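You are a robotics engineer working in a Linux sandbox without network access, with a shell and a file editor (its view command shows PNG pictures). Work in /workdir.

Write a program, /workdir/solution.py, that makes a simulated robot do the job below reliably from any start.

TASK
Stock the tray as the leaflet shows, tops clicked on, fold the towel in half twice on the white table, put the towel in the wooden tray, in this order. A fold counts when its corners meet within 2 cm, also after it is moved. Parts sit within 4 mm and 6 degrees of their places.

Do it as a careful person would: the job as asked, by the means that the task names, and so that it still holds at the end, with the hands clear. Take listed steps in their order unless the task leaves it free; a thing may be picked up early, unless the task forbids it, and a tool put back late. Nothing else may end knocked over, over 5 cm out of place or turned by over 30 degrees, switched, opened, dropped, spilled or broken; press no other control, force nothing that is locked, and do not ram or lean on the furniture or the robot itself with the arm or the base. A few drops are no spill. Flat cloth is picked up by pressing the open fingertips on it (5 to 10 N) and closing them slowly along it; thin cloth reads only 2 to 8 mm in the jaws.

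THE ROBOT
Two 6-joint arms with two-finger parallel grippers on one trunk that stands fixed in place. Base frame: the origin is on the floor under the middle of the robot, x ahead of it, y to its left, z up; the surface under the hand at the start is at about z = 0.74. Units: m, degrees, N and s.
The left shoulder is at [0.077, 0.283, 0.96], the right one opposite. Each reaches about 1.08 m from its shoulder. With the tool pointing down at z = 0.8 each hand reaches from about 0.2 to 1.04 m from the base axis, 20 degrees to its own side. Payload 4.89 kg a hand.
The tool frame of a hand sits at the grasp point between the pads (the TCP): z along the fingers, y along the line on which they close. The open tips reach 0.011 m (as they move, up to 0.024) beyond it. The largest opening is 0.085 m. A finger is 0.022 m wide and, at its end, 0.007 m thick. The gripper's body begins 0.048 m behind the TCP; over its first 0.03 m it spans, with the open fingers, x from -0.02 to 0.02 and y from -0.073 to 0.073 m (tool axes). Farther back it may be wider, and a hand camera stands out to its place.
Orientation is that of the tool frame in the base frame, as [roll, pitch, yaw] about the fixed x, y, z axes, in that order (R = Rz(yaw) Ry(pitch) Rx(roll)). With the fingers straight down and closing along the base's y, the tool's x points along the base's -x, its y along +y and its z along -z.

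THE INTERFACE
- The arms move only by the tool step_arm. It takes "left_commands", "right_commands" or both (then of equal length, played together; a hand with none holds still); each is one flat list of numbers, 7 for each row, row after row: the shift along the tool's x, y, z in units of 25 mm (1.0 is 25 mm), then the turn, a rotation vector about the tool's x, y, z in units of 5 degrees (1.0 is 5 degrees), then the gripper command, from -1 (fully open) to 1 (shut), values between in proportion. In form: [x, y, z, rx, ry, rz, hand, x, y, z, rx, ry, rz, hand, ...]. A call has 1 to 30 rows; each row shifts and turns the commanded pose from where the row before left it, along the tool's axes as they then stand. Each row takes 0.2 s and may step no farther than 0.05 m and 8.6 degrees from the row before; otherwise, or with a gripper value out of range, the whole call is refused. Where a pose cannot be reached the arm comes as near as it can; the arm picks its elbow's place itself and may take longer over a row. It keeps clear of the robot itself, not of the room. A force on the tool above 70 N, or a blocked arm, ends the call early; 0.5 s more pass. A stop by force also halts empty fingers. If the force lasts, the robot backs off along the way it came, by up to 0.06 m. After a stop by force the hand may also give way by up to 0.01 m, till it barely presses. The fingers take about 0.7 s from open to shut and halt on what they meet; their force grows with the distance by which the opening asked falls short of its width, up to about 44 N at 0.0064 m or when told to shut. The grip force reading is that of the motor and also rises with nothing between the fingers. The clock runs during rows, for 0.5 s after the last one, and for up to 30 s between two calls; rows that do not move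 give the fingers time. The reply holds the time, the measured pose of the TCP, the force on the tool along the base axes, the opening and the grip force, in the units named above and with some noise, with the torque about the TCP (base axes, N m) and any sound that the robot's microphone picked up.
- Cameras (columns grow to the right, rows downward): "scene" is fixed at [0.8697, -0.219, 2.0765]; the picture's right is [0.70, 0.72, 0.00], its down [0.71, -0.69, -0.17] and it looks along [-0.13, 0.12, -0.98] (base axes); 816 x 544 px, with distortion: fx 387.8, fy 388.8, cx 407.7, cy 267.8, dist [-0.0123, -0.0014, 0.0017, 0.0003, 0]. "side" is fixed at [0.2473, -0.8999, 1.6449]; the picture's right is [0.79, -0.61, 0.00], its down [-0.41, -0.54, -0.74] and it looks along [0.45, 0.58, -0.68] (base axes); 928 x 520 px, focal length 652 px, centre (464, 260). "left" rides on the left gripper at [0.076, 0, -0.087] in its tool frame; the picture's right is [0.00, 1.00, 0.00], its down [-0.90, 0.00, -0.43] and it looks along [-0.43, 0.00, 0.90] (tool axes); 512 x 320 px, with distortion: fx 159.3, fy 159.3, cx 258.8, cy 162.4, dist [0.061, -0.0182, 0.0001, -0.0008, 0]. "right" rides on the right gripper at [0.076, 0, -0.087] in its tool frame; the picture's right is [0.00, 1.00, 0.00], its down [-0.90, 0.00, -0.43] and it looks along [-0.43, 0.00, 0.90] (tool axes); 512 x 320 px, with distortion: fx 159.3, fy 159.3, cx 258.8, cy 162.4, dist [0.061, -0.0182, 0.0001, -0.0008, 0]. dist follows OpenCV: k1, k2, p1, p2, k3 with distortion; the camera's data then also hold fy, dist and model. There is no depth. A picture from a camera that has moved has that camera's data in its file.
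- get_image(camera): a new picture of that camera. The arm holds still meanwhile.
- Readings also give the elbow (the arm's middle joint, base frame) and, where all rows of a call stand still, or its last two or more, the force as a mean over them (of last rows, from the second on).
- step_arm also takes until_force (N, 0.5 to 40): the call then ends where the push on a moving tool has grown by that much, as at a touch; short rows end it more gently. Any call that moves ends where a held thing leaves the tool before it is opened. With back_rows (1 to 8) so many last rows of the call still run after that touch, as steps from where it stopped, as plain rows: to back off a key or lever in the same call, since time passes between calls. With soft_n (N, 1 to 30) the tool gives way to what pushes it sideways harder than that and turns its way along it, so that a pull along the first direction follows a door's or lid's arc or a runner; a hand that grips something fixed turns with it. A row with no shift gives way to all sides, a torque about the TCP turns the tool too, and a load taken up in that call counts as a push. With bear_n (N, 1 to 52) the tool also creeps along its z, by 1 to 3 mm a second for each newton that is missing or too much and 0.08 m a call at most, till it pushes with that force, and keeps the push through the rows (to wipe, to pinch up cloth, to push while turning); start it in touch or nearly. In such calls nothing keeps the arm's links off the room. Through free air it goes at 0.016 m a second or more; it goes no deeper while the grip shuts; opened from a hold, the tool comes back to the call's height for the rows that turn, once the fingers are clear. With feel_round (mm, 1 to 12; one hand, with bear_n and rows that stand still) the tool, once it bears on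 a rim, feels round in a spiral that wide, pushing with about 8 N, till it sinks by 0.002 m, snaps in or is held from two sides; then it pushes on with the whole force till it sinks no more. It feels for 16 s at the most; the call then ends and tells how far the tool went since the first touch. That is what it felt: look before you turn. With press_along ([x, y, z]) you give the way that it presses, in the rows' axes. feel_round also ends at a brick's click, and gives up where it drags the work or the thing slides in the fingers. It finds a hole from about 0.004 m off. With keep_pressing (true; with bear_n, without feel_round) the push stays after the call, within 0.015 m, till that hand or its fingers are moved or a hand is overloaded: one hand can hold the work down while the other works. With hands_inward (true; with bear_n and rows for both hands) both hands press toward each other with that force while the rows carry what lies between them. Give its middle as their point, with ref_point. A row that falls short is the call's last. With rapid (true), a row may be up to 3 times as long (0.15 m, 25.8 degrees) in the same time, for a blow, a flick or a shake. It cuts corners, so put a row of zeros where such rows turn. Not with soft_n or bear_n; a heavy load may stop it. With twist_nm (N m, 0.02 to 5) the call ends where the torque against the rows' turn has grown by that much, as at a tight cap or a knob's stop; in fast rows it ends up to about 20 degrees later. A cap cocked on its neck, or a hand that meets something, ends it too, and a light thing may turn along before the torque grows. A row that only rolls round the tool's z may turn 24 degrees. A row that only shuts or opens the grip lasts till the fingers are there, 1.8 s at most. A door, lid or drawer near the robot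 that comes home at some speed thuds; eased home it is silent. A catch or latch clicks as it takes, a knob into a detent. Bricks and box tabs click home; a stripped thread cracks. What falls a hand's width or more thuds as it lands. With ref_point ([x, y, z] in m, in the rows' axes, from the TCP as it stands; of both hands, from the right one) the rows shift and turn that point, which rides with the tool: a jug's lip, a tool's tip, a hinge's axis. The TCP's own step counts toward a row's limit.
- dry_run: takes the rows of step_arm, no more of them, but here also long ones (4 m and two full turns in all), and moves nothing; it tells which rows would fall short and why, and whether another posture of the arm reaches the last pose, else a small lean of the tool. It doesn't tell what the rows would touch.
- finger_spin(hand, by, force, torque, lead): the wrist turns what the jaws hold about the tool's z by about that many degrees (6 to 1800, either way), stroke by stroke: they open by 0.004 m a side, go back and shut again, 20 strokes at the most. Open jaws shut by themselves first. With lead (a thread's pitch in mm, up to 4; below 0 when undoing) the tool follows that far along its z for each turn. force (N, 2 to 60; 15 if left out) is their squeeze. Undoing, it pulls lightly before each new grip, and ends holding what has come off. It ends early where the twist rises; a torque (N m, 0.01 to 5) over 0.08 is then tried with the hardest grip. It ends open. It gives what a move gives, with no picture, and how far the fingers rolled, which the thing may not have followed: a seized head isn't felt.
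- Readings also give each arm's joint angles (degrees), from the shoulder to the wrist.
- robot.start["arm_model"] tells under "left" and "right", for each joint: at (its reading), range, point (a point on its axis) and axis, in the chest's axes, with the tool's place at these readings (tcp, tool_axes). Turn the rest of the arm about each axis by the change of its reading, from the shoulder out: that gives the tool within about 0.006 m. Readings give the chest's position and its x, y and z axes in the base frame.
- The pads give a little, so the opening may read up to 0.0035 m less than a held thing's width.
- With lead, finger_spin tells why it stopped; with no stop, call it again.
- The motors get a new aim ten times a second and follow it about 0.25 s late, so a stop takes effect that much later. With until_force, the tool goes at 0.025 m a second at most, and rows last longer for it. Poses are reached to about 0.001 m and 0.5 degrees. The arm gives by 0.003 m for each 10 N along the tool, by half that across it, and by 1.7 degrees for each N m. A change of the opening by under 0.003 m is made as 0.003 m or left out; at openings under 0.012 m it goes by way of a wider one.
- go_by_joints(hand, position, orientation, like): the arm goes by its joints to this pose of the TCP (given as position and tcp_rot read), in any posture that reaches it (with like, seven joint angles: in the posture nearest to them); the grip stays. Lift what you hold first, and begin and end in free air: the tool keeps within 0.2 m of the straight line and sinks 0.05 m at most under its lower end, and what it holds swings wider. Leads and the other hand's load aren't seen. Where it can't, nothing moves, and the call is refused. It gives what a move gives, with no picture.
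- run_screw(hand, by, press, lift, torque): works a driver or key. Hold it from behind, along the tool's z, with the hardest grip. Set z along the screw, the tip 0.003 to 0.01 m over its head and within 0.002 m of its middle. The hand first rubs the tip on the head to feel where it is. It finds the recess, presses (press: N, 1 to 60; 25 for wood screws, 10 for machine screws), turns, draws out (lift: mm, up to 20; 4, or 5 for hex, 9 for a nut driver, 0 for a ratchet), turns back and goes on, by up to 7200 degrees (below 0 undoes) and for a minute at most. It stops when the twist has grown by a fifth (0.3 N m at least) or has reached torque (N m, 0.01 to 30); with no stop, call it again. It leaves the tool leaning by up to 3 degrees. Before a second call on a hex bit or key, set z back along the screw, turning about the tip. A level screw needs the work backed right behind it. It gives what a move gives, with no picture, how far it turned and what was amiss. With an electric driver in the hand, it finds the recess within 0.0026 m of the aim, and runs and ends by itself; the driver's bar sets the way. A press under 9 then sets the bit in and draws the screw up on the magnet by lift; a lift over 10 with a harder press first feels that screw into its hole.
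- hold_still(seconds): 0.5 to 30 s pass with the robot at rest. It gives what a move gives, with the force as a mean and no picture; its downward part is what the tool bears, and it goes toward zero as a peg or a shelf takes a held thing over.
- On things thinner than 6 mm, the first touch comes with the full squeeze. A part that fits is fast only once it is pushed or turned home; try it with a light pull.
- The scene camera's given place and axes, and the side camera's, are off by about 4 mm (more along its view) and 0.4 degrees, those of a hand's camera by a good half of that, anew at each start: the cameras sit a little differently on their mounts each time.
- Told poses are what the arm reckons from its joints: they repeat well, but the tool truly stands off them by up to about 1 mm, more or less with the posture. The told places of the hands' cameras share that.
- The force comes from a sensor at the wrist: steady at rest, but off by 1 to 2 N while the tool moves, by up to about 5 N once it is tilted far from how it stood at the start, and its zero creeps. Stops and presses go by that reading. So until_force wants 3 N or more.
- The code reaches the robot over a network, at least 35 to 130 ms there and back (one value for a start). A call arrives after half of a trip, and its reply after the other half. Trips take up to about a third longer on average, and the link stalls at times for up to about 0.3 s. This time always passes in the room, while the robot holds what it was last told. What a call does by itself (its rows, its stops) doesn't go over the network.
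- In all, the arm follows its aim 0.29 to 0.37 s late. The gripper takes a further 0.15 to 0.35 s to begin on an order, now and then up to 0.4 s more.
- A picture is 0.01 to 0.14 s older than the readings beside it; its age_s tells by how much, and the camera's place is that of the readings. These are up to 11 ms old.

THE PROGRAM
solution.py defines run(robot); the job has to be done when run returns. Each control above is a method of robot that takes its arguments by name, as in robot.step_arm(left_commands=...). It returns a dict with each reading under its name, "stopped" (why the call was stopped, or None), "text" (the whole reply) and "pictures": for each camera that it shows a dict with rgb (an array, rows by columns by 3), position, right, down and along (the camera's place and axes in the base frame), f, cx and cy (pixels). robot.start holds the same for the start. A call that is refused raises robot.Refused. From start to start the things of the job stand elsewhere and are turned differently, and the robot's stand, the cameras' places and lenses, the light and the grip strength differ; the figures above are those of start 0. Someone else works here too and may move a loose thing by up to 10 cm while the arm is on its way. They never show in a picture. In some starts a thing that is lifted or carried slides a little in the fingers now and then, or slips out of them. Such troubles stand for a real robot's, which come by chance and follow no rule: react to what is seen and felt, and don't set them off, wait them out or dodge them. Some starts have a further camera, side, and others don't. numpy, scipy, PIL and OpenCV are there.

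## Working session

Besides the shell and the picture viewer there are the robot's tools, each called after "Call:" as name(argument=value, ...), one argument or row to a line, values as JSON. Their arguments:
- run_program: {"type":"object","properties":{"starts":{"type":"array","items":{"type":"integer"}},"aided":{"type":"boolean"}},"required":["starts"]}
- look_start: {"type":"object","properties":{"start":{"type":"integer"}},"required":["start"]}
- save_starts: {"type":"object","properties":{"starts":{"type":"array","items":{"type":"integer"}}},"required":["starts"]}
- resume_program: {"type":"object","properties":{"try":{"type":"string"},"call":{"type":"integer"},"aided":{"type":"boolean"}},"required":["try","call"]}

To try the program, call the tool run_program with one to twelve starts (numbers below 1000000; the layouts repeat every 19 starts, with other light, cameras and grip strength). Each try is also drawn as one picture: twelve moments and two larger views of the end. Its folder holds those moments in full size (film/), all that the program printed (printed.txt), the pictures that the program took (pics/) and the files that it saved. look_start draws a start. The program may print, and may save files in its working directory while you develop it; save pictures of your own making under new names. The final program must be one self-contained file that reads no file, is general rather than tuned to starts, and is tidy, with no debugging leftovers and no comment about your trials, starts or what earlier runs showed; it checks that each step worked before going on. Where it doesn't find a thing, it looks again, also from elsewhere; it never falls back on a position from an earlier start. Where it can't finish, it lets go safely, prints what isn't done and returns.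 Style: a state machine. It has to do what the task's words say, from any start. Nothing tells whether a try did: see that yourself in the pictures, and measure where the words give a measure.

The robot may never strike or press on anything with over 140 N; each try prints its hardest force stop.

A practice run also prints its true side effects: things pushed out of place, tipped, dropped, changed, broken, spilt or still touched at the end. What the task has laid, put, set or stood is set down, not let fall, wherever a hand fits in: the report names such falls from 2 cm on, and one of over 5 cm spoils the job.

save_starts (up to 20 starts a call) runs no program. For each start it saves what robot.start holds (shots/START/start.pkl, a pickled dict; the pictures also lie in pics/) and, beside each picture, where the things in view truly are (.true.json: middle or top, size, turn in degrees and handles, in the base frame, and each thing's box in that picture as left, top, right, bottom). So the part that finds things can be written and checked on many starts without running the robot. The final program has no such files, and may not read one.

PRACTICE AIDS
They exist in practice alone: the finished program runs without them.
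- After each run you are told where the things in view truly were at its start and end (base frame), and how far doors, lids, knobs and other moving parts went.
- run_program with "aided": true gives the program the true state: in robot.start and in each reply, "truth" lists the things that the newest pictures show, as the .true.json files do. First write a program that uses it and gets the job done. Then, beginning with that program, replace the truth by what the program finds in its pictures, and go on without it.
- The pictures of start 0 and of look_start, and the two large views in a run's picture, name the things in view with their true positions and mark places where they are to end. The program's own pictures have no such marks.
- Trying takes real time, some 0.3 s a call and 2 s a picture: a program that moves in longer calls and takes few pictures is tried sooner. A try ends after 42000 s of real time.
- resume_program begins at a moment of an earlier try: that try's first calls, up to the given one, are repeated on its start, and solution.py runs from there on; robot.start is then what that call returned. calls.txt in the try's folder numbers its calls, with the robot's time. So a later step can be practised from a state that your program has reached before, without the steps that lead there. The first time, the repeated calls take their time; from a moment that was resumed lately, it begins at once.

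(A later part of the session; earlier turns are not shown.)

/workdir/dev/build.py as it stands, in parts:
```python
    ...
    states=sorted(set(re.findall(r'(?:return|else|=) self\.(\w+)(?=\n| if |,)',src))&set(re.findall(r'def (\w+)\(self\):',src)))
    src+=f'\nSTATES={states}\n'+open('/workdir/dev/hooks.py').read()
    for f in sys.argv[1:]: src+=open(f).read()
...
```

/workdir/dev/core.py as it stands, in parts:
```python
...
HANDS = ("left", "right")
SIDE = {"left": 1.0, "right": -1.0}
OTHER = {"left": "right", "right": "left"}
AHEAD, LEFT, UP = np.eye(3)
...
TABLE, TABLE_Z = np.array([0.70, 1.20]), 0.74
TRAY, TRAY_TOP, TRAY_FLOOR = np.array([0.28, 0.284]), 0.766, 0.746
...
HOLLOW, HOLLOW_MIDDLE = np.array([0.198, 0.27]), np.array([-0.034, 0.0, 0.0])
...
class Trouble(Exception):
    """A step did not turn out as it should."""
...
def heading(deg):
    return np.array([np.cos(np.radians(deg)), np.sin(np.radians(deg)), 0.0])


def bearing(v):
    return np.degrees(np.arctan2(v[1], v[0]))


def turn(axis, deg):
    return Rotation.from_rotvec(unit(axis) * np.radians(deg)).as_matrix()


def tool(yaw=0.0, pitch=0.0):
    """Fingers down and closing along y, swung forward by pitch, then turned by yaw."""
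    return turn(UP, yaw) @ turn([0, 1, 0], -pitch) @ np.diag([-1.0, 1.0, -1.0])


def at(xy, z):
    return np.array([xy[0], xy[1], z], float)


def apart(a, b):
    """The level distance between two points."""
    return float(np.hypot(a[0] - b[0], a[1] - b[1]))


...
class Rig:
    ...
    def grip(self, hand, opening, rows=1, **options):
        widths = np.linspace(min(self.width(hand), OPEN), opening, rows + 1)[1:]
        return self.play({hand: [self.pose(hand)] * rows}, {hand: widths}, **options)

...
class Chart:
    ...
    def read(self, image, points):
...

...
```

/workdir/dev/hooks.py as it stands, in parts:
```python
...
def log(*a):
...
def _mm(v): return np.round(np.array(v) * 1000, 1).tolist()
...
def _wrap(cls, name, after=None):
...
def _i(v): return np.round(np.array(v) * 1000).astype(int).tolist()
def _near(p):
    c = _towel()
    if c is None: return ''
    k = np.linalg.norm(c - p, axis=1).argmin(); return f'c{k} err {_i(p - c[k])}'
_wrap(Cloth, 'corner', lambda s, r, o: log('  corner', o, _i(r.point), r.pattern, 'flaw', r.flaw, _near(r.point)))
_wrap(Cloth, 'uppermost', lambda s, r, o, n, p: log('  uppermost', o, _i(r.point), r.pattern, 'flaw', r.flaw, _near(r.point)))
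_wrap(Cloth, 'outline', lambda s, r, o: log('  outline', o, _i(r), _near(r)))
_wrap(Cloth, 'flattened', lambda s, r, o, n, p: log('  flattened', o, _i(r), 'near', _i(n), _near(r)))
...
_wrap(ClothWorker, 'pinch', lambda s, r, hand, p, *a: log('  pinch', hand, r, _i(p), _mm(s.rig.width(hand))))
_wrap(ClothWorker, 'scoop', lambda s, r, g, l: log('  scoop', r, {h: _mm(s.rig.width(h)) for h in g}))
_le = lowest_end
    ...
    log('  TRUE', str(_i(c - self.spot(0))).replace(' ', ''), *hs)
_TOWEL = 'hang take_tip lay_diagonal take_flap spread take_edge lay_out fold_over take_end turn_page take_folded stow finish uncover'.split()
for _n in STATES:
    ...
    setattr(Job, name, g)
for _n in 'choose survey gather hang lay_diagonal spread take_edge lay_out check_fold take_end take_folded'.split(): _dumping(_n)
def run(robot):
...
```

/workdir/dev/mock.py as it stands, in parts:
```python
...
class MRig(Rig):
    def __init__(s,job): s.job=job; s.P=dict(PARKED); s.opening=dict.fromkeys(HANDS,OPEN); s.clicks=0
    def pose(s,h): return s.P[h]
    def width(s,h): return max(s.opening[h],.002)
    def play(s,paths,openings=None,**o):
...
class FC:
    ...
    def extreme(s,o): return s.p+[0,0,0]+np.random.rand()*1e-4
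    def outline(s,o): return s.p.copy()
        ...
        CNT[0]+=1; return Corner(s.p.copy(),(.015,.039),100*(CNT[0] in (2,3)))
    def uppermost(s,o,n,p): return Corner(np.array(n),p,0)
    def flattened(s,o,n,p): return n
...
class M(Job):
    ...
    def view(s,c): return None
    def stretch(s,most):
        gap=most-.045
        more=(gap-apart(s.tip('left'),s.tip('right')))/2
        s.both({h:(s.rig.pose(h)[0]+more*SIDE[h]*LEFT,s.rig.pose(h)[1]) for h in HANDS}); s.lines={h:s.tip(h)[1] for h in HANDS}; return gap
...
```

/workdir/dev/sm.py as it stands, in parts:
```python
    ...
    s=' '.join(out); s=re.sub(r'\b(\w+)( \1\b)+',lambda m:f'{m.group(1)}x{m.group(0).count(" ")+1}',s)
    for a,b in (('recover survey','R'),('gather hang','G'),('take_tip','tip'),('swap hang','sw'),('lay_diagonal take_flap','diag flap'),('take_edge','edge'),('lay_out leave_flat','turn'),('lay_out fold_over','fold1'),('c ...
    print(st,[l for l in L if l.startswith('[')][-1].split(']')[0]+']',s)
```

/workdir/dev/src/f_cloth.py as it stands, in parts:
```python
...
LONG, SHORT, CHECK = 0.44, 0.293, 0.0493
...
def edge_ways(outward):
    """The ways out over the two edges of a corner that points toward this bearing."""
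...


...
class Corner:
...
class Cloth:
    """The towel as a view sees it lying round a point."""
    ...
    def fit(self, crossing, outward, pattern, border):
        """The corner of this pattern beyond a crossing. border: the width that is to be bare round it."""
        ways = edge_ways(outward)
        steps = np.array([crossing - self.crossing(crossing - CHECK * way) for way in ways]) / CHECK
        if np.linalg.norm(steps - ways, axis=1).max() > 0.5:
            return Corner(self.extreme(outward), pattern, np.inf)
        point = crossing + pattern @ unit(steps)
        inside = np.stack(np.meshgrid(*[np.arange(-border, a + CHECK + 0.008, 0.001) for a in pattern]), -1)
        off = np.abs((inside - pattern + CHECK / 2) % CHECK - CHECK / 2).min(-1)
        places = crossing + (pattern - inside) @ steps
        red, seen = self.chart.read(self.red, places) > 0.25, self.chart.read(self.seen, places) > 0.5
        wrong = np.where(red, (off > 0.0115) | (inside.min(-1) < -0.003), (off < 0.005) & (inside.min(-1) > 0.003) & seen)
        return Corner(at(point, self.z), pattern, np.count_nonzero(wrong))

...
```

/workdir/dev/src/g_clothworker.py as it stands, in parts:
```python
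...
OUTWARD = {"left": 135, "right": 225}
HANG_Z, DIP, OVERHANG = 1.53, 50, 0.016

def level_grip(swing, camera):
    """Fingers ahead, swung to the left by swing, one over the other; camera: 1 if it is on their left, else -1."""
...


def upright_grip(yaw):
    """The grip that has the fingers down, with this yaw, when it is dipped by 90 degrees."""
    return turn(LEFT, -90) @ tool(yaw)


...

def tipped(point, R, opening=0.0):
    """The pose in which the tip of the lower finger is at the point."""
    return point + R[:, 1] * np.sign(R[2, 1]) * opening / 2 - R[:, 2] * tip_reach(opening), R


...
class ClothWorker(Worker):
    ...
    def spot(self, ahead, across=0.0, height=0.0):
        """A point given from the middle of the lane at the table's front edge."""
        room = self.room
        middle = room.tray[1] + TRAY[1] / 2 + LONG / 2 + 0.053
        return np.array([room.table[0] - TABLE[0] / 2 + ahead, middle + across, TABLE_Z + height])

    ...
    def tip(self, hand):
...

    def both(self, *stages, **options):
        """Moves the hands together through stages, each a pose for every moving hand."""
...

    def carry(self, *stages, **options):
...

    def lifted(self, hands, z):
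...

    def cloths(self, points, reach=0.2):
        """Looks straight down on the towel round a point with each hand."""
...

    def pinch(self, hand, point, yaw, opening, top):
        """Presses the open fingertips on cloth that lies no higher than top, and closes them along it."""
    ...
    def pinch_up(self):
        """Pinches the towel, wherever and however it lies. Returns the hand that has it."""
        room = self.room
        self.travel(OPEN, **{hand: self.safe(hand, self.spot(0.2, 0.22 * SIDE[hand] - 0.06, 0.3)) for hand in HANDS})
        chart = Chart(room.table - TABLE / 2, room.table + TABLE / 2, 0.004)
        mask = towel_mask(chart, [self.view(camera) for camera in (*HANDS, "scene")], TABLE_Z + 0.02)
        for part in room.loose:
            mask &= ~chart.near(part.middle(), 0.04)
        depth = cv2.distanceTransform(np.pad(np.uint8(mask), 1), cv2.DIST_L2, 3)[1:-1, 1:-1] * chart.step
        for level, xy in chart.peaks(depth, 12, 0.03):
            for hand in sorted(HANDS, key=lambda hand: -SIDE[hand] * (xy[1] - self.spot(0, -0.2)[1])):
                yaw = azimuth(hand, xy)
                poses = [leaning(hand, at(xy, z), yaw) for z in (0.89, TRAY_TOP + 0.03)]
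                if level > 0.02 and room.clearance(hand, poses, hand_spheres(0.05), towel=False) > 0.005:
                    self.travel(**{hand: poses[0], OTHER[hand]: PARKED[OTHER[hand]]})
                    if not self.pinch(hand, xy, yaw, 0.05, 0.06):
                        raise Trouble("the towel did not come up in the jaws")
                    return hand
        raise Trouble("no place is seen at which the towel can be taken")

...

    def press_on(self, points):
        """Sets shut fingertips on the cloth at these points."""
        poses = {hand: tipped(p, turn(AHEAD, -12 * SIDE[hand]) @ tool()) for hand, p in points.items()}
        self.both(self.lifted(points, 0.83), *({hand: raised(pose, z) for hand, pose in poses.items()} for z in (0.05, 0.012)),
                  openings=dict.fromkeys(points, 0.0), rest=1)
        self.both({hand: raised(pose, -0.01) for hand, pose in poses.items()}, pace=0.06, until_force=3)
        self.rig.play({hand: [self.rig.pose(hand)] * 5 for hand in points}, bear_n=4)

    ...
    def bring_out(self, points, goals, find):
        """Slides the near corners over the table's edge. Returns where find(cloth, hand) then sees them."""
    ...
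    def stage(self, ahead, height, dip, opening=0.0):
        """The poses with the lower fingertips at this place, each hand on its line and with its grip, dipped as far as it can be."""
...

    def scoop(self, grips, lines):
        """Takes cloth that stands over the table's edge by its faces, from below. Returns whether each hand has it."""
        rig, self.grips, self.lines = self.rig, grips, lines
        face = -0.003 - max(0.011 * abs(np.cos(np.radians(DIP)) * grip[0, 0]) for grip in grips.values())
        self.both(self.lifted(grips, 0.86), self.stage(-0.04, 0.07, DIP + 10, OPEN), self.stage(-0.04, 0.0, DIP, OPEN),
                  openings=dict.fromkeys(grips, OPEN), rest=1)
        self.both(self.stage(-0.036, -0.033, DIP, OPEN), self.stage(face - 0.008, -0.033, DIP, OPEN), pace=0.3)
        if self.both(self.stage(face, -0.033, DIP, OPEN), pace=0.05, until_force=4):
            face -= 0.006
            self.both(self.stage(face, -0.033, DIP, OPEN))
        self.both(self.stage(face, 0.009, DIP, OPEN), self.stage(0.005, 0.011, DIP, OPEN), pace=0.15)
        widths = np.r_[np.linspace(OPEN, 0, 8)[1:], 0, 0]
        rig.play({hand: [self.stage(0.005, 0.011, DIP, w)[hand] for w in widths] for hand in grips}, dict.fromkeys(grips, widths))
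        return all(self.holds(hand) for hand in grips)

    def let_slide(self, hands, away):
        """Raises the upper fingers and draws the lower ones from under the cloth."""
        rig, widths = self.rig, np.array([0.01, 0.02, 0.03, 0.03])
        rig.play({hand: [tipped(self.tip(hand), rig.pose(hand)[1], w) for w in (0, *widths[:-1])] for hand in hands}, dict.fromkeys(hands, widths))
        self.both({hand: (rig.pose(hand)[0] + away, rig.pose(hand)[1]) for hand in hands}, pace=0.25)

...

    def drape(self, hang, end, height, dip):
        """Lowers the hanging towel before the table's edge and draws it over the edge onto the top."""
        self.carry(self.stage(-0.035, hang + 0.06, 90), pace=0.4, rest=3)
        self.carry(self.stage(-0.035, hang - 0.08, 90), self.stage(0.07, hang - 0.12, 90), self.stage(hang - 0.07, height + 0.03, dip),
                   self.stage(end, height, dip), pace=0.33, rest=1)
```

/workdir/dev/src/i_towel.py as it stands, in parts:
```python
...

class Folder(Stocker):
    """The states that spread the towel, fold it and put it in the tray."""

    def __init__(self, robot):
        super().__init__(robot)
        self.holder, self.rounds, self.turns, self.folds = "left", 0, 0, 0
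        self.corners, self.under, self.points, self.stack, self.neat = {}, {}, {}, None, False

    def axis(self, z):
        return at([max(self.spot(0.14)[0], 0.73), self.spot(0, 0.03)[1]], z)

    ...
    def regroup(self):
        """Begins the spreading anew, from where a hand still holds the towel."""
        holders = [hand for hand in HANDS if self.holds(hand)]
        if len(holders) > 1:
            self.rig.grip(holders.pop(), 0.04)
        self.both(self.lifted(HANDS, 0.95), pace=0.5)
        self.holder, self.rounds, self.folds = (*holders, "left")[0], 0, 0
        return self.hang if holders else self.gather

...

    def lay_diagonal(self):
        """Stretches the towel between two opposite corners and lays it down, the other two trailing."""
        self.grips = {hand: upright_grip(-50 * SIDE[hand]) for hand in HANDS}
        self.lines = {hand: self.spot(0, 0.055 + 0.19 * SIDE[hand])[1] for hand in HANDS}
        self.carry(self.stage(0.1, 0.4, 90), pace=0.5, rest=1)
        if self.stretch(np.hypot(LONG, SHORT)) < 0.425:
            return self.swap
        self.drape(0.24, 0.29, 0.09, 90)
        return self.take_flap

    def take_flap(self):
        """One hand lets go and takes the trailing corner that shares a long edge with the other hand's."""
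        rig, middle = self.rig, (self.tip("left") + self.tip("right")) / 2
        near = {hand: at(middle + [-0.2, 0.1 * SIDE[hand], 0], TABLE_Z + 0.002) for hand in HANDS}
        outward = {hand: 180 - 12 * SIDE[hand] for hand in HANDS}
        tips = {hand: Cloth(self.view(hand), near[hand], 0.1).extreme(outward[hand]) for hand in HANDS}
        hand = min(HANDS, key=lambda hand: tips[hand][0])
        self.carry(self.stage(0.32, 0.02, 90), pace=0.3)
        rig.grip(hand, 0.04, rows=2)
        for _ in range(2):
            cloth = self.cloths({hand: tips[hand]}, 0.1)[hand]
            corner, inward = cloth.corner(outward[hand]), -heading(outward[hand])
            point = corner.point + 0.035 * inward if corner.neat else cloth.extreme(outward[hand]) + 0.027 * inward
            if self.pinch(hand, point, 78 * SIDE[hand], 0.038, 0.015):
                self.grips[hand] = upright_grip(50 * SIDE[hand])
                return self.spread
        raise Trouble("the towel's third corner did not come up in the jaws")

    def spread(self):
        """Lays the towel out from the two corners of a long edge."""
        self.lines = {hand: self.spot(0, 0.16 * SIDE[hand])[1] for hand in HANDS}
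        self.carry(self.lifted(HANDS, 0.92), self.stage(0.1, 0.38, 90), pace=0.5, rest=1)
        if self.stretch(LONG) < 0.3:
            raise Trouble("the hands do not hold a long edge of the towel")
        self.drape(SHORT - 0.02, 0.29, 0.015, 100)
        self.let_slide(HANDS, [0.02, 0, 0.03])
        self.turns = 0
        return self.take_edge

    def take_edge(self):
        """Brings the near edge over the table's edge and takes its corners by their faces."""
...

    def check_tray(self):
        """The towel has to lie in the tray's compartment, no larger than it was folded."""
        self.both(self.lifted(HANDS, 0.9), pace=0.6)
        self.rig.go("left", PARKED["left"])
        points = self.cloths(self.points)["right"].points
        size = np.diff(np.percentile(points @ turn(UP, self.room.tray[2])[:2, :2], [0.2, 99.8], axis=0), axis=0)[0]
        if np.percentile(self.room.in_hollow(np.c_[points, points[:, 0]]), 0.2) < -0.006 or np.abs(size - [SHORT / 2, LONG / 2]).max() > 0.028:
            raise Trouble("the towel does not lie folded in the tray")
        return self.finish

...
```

View /workdir/view/out.png

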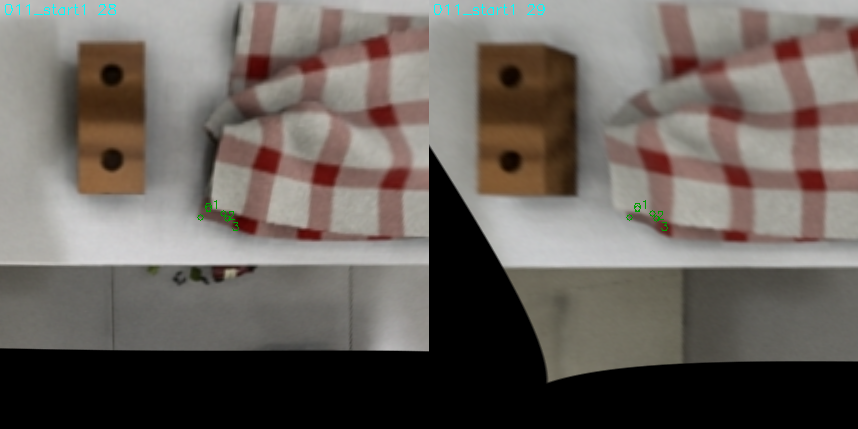

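```bash
cd /workdir && cp -r dev/src dev/src_old2 && python - <<'E'
def sub(f,a,b):
    s=open(f).read(); assert a in s,(f,a); open(f,'w').write(s.replace(a,b,1))
def cut(f,a,b,new):
    s=open(f).read(); i=s.index(a); j=s.index(b,i) if b else len(s); open(f,'w').write(s[:i]+new+s[j:])
F,G,T='dev/src/f_cloth.py','dev/src/g_clothworker.py','dev/src/i_towel.py'
sub(F,"    def uppermost(",'''    def stacked(self, outward):
        """The corner of several layers that points toward this bearing. Its stripes may be five times as flawed."""
        point, ways = self.outline(outward), edge_ways(outward)
        crossing = self.crossing(point[:2] - 0.037 * ways.sum(0))
        pattern = tuple(ways @ (point[:2] - crossing))
        corner = self.fit(crossing, outward, pattern, 0.02)
        return Corner(point, pattern, corner.flaw / 5)

    def uppermost(''')
sub(F,"        if np.linalg.norm(steps - ways, axis=1).max() > 0.5:","        if np.linalg.norm(steps - ways, axis=1).max() > 0.5 or min(pattern) < 0:")
cut(G,"def upright_grip","def tipped",'''def upright_grip(yaw, lean):
    """The grip that has the fingers down, with this yaw and leaning to the left, when it is dipped by 90 degrees."""
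    return turn(LEFT, -90) @ turn(AHEAD, lean) @ tool(yaw)


FACE_GRIPS = {hand: level_grip(-15 * SIDE[hand], SIDE[hand]) for hand in HANDS}
TIP_GRIPS = {hand: upright_grip(-50 * SIDE[hand], -12 * SIDE[hand]) for hand in HANDS}


''')
sub(G,"middle = room.tray[1] + TRAY[1] / 2 + LONG / 2 + 0.053","middle = room.tray[1] + TRAY[1] / 2 + 0.21")
sub(G,"self.spot(0.2, 0.22 * SIDE[hand] - 0.06, 0.3)","self.spot(0.2, 0.22 * SIDE[hand], 0.3)")
sub(G,"(xy[1] - self.spot(0, -0.2)[1])","(xy[1] - self.spot(0, -0.14)[1])")
sub(G,"def press_on(self, points):","def press_on(self, points, yaw=0):")
sub(G,"turn(AHEAD, -12 * SIDE[hand]) @ tool())","turn(UP, yaw) @ turn(AHEAD, -12 * SIDE[hand]) @ tool())")
cut(G,"    def scoop(","        self.both(self.lifted(grips",'''    def scoop(self, lines):
        """Takes cloth that stands over the table's edge by its faces, from below. Returns whether each hand has it."""
        rig, self.grips, self.lines, face = self.rig, FACE_GRIPS, lines, -0.005
''')
s=open(G).read(); s=s.replace("self.lifted(grips,","self.lifted(HANDS,").replace("dict.fromkeys(grips,","dict.fromkeys(HANDS,").replace("for hand in grips","for hand in HANDS"); open(G,'w').write(s)
cut(G,"    def let_slide","    def stretch",'''    def let_slide(self, away):
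        """Raises the upper fingers and draws the lower ones from under the cloth."""
        rig, widths = self.rig, np.array([0.01, 0.02, 0.03, 0.03])
        rig.play({hand: [tipped(self.tip(hand), rig.pose(hand)[1], w) for w in (0, *widths[:-1])] for hand in HANDS}, dict.fromkeys(HANDS, widths))
        self.both({hand: (rig.pose(hand)[0] + away, rig.pose(hand)[1]) for hand in HANDS}, pace=0.25)

''')
cut(G,"    def drape",None,'''    def drape(self, hang, height):
        """Lowers the hanging towel before the table's edge and draws it over the edge, till the hands are far out at this height."""
        self.carry(self.stage(-0.035, hang + 0.06, 90), pace=0.4, rest=3)
        self.carry(self.stage(-0.035, 0.18, 90), self.stage(0.07, 0.14, 90), self.stage(0.2, height + 0.03, 90), self.stage(0.285, height, 90),
                   pace=0.33, rest=1)
''')
sub(T,"class Folder(",'SIZES = [(LONG, SHORT), (SHORT, LONG / 2), (SHORT / 2, LONG / 2)]      # ahead and across, by the number of folds\n\n\nclass Folder(')
sub(T,"self.corners, self.under, self.points, self.stack, self.neat = {}, {}, {}, None, False","self.corners, self.under, self.points, self.neat = {}, {}, {}, False")
sub(T,"self.spot(0, 0.03)[1]], z)","self.spot(0, 0.09)[1]], z)")
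cut(T,"    def lay_diagonal","    def check_tray",'''    def lay_diagonal(self):
        """Stretches the towel between two opposite corners and lays it down, the other two trailing."""
        self.grips, self.lines = TIP_GRIPS, {hand: self.spot(0, 0.09 + 0.19 * SIDE[hand])[1] for hand in HANDS}
        self.carry(self.stage(0.1, 0.4, 90), pace=0.5, rest=1)
        if self.stretch(np.hypot(LONG, SHORT)) < 0.425:
            return self.swap
        self.drape(0.24, 0.09)
        return self.take_flap

    def take_flap(self):
        """One hand lets go and takes the trailing corner that shares a short edge with the other hand's."""
        rig, middle = self.rig, (self.tip("left") + self.tip("right")) / 2
        outward = {hand: 180 - 12 * SIDE[hand] for hand in HANDS}
        tips = {hand: Cloth(self.view(hand), at(middle + [-0.2, 0.1 * SIDE[hand], 0], TABLE_Z + 0.002), 0.1).extreme(outward[hand]) for hand in HANDS}
        side = min(HANDS, key=lambda hand: tips[hand][0])
        hand, inward = OTHER[side], -heading(outward[side])
        self.carry(self.stage(0.29, 0.03, 90), pace=0.3)
        rig.grip(hand, 0.04, rows=2)
        for _ in range(2):
            cloth = self.cloths({hand: tips[side] - 0.03 * SIDE[side] * LEFT}, 0.1)[hand]
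            corner = cloth.corner(outward[side])
            point = corner.point + 0.035 * inward if corner.neat else cloth.extreme(outward[side]) + 0.027 * inward
            if self.pinch(hand, point, 78 * SIDE[side], 0.038, 0.015):
                return self.spread
        raise Trouble("the towel's third corner did not come up in the jaws")

    def spread(self):
        """Lays the towel out from the two corners of a short edge."""
        self.lines = {hand: self.spot(0, 0.09 * SIDE[hand])[1] for hand in HANDS}
        self.carry(self.lifted(HANDS, 0.92), self.stage(0.1, LONG + 0.05, 90), pace=0.5, rest=1)
        if not 0.19 < self.stretch(SHORT + 0.03) < SHORT + 0.015:
            raise Trouble("the hands do not hold a short edge of the towel")
        self.drape(LONG - 0.02, 0.03)
        self.draw_back()
        self.turns = 0
        return self.leave_flat

    def draw_back(self):
        """Draws up what still hangs over the table's edge, then holds the towel's end over its near half."""
        half = SIZES[self.folds][0] / 2 - 0.015
        rises = [(0.255, 0.07)] if self.folds else [(0.3, 0.08), (0.3, 0.235), (0.28, 0.18)]
        self.carry(*(self.stage(*place, 90) for place in rises + [(0.04 + 0.75 * half, 0.8 * half)]), pace=0.35, rest=2)

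    def leave_flat(self):
        """Lays the held end down, pointing away, so that the near end can be taken."""
        self.carry(self.stage(0.2, 0.075, 90), self.stage(0.27, 0.012, 102), pace=0.35)
        self.let_slide([0.025, 0, 0.025])
        return self.take_edge

    def near_places(self):
        """Where the towel's near corners should lie."""
        return {hand: self.spot(0.03, SIZES[self.folds][1] / 2 * SIDE[hand], 0.001 + 0.003 * self.folds) for hand in HANDS}

    def near_corners(self, cloths):
        """The towel's near corners, and whether the edge between them lies flat."""
        corners = {hand: (cloth.stacked if self.folds else cloth.corner)(OUTWARD[hand]) for hand, cloth in cloths.items()}
        gap = apart(corners["left"].point, corners["right"].point)
        neat = all(corner.neat for corner in corners.values()) and abs(gap - SIZES[self.folds][1]) < (0.02 if self.folds else 0.012)
        if self.folds and not neat or not 0.18 < gap < SHORT + 0.04:
            raise Trouble("the towel's near edge does not lie as it should")
        return corners, neat

    def take_edge(self):
        """Brings the near edge over the table's edge and takes its corners by their faces."""
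        self.corners, self.neat = self.near_corners(self.cloths(self.near_places()))
        self.turns += 1
        if self.turns > 6:
            raise Trouble("the towel does not come to lie flat")

        def find(cloth, hand):
            if not self.corners[hand].neat:
                return cloth.extreme(180 - 30 * SIDE[hand])
            return cloth.flattened(OUTWARD[hand], cloth.outline(OUTWARD[hand]), self.corners[hand].pattern)

        points = {hand: corner.point for hand, corner in self.corners.items()}
        gap, overhang = apart(*points.values()), 0.019 if self.folds else 0.016
        self.points = self.bring_out(points, {hand: self.spot(-overhang, gap / 2 * SIDE[hand], p[2] - TABLE_Z) for hand, p in points.items()}, find)
        if self.scoop({hand: p[1] - 0.022 * SIDE[hand] for hand, p in self.points.items()}):
            return self.stow if self.folds == 2 else self.lay_out
        self.let_slide(-0.04 * AHEAD)
        return self.take_edge

    def lay_out(self):
        """Turns the towel over, which draws its other end flat."""
        long, wide = SIZES[self.folds]
        self.carry(self.stage(0.0, 0.1, 70), self.stage(0.02, 0.25, 90), self.stage(0.0, long + 0.04, 90), pace=0.5)
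        self.stretch(wide)
        self.drape(long - 0.02, 0.012)
        if self.neat:
            return self.fold_over
        self.draw_back()
        return self.leave_flat

    def fold_over(self):
        """The held corners are brought back onto the near ones."""
        held, half, places = {}, SIZES[self.folds][0] / 2 - 0.015, self.near_places()
        for hand in HANDS:
            near = at(self.tip(hand) + [0.025, 0.018 * SIDE[hand], 0], places[hand][2])
            held[hand] = Cloth(self.view(hand), near).flattened(45 * SIDE[hand], near, self.corners[hand].pattern[::-1]) - self.tip(hand)
        self.draw_back()
        self.under, neat = self.near_corners({hand: Cloth(self.view(hand), places[hand]) for hand in HANDS})
        if not neat:
            return self.leave_flat
        across = np.mean([self.under[hand].point[1] - held[hand][1] - self.lines[hand] for hand in HANDS])
        self.lines = {hand: y + across for hand, y in self.lines.items()}
        ahead = {hand: self.under[hand].point[0] + held[hand][0] - 0.004 - self.spot(0)[0] for hand in HANDS}
        self.carry(*({hand: self.stage(ahead[hand] + more, height, dip)[hand] for hand in HANDS}
                     for more, height, dip in ((0.54 * half, 0.75 * half, 75), (0.15 * half, 0.42 * half, 60), (0, 0.014 + 0.003 * self.folds, DIP))),
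                   pace=0.3, rest=1)
        self.let_slide(-0.045 * AHEAD)
        return self.check_fold

    def check_fold(self):
        """The corners that were laid have to lie flat and on those under them."""
        for hand, cloth in self.cloths({hand: corner.point + 0.003 * UP for hand, corner in self.under.items()}).items():
            self.corners[hand] = cloth.uppermost(OUTWARD[hand], cloth.outline(OUTWARD[hand]), self.corners[hand].pattern)
        if any(apart(corner.point, self.under[hand].point) > 0.014 or corner.flaw > 400 for hand, corner in self.corners.items()):
            raise Trouble("the corners of the fold do not meet")
        self.folds, self.turns = self.folds + 1, 0
        return self.turn_round if self.folds == 1 else self.take_edge

    def turn_round(self):
        """Turns the once folded towel a quarter round on the table, under the fingertips of both hands."""
        left, right = (self.corners[hand].point for hand in HANDS)
        skew = bearing(left - right) - 90
        middle = (left + right) / 2 + LONG / 4 * heading(skew)
        self.press_on({hand: middle + SIDE[hand] * turn(UP, skew) @ [-0.07, 0.107, 0] for hand in HANDS}, 45)
        poses, shift, stages = {hand: self.rig.pose(hand) for hand in HANDS}, at(self.spot(0.18) - middle, 0), []
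        for share in np.linspace(0, 1, 13)[1:]:
            T = turn(UP, -share * (90 + skew))
            stages.append({hand: (middle + shift * min(2.5 * share, 1) + T @ (p - middle), T @ R) for hand, (p, R) in poses.items()})
        self.both(*stages, pace=0.4, bear_n=4, rest=1)
        return self.take_edge

    def stow(self):
        """Carries the towel to the tray and lays it in, its folded edge first."""
        goal = at(self.room.tray, TRAY_FLOOR) + turn(UP, self.room.tray[2]) @ HOLLOW_MIDDLE
        hang, floor = SHORT / 2 - 0.027, TRAY_FLOOR - TABLE_Z
        far = goal[0] - self.spot(0)[0] + SHORT / 4 - 0.008
        self.carry(self.stage(0.02, 0.09, 60), self.stage(far - 0.04, 0.19, 75), pace=0.4)
        self.lines = {hand: y + goal[1] - np.mean([p[1] for p in self.points.values()]) for hand, y in self.lines.items()}
        self.carry(self.stage(far - 0.04, 0.19, 75), self.stage(far, 0.17, 75), pace=0.4, rest=3)
        self.carry(*(self.stage(far - hang * np.cos(a), floor + 0.014 + hang * np.sin(a), DIP + 25 * np.sin(a)) for a in np.radians([90, 70, 50, 25, 0])),
                   pace=0.25, rest=1)
        self.let_slide([-0.032, 0, 0.014])
        self.points = {"right": goal + 0.008 * UP}
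        return self.check_tray

''')
sub(G,"HANG_Z, DIP, OVERHANG = 1.53, 50, 0.016","HANG_Z, DIP = 1.53, 50")
M='dev/mock.py'
sub(M,"    def uppermost(","    def stacked(s,o): return Corner(s.p.copy(),(.015,.039),0)\n    def uppermost(")
sub(M,"gap=most-.045","gap=most-(.045 if s.state!='spread' else .1)")
H='dev/hooks.py'
sub(H,"_wrap(Cloth, 'outline', lambda s, r, o: log('  outline', o, _i(r), _near(r)))","_wrap(Cloth, 'stacked', lambda s, r, o: log('  stacked', o, _i(r.point), _i(r.pattern), 'flaw', r.flaw, _near(r.point)))")
sub(H,"_i(r.point), r.pattern, 'flaw', r.flaw, _near(r.point)))\n_wrap(Cloth, 'stacked'","_i(r.point), _i(r.pattern), 'flaw', r.flaw, _near(r.point)))\n_wrap(Cloth, 'stacked'")
sub(H,"lambda s, r, g, l: log('  scoop', r, {h: _mm(s.rig.width(h)) for h in g}))","lambda s, r, l: log('  scoop', r, [_mm(s.rig.width(h)) for h in HANDS]))")
sub(H,"take_flap spread take_edge lay_out fold_over take_end turn_page take_folded stow","take_flap spread leave_flat take_edge lay_out fold_over turn_round stow")
sub(H,"lay_out check_fold take_end take_folded","lay_out check_fold turn_round stow")
s=open('dev/sm.py').read().replace("('lay_out fold_over','fold1'),('check_fold take_end turn_page check_page','fold2'),('take_folded stow check_tray','stow')","('lay_out fold_over leave_flat','turn2'),('lay_out fold_over check_fold','FOLD'),('spread leave_flat','spread'),('stow check_tray','stow')"); open('dev/sm.py','w').write(s)
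E
python dev/build.py final; python dev/mock.py 2>&1 | grep -v -E "^(gather|hang|take_tip|swap|finish)" | cut -c1-175
```

```text
time 315.20000000000016
lay_diagonal l sh -34@8   el 36@18  140@0   nod 81@8   233@8   j5 64@0   150@16  roll 0@0      83@16   d 289@8   things 52@18   table 122@0   arms 205@1   step 11@16
lay_diagonal r sh -23@0   el 31@7   135@0   nod 85@7   224@3   j5 35@18  115@0   roll -49@3    1@0     d 351@0   things 44@18   table 122@0   arms 205@1   step 9@3
take_flap    l sh 21@0    el 55@7   111@16  nod 101@7  144@16  j5 90@0   102@0   roll -28@0    67@16   d 580@16  things 52@18   table 29@0    arms 103@18  step 12@0
take_flap    r sh 29@0    el 31@1   98@0    nod 92@16  136@0   j5 78@0   90@0    roll -49@3    42@8    d 642@0   things 17@18   table 29@0    arms 75@16   step 12@16
spread       l sh -22@8   el 35@7   134@8   nod 69@7   141@16  j5 90@0   102@0   roll 23@3     67@16   d 361@8   things 52@18   table 52@0    arms 76@16   step 6@7
spread       r sh -19@0   el 22@1   132@0   nod 69@7   139@0   j5 78@0   90@0    roll -49@18   -21@16  d 376@0   things 23@18   table 52@0    arms 76@16   step 6@7
leave_flat   l sh 16@8    el 22@7   112@8   nod 85@7   137@0   j5 101@3  107@0   roll 32@3     90@1    d 552@8   things 93@7    table 39@0    arms 145@0   step 8@7
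leave_flat   r sh 17@0    el 27@7   111@0   nod 87@7   137@0   j5 72@16  79@1    roll -88@3    -30@16  d 561@0   things -21@18  table 39@0    arms 145@0   step 7@7
take_edge    l sh -4@8    el 12@7   159@8   nod 79@7   254@16  j5 80@3   107@0   roll -27@3    90@1    d 250@8   things 86@7    table 22@0    arms 60@1    step 35@16
take_edge    r sh -2@0    el 23@7   156@0   nod 82@7   251@0   j5 73@1   102@16  roll -88@3    76@16   d 268@3   things 9@18    table 22@0    arms 60@1    step 32@3
lay_out      l sh -24@8   el 34@7   159@8   nod 73@16  237@8   j5 83@3   105@0   roll 61@3     90@1    d 259@8   things 52@3    table 45@0    arms 119@0   step 18@8
lay_out      r sh -22@0   el 37@7   156@0   nod 75@3   233@0   j5 75@0   99@16   roll -88@18   -59@16  d 277@0   things -21@3   table 45@0    arms 119@0   step 17@3
fold_over    l sh 7@8     el 34@7   158@8   nod 93@7   247@8   j5 81@3   105@0   roll 63@3     90@1    d 259@8   things 95@7    table 24@0    arms 118@0   step 9@8
fold_over    r sh 9@0     el 37@7   155@0   nod 93@1   241@0   j5 75@0   101@16  roll -88@18   -61@16  d 277@0   things -17@7   table 24@0    arms 118@0   step 8@0
check_fold   l sh -1@8    el 83@7   159@8   nod 112@7  232@8   j5 77@3   104@1   roll -20@3    89@1    d 259@8   things 115@3   table 82@0    arms 114@0   step 17@8
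check_fold   r sh 1@0     el 85@7   156@0   nod 113@1  228@0   j5 78@18  105@16  roll -86@18   22@16   d 277@0   things 91@3    table 82@0    arms 114@0   step 15@0
turn_round   l sh 4@8     el 22@7   136@8   nod 92@7   171@8   j5 91@0   102@0   roll -70@3    39@1    d 426@8   things 64@7    table 25@0    arms 165@1   step 9@0
turn_round   r sh 9@0     el 59@7   130@0   nod 105@7  168@0   j5 78@0   88@0    roll -40@18   76@16   d 465@0   things 31@3    table 25@0    arms 165@1   step 8@0
stow         l sh 5@8     el 33@7   155@16  nod 119@3  234@8   j5 68@3   104@1   roll 44@0     86@1    d 285@8   things 4@1     table 30@1    arms 119@0   step 11@8
stow         r sh -1@0    el 85@1   162@0   nod 127@3  230@0   j5 49@3   100@16  roll -144@0   -60@16  d 263@8   things 4@1     table 30@1    arms 119@0   step 10@0
check_tray   l sh -31@0   el 64@18  124@16  nod 80@0   186@16  j5 67@3   90@0    roll 2@3      58@1    d 299@0   things 9@3     table 72@1    arms 119@7   step 10@0
check_tray   r sh -17@0   el 68@7   162@8   nod 106@7  211@16  j5 49@3   93@1    roll -144@0   2@1     d 263@8   things 28@1    table 72@1    arms 119@7   step 15@0
```

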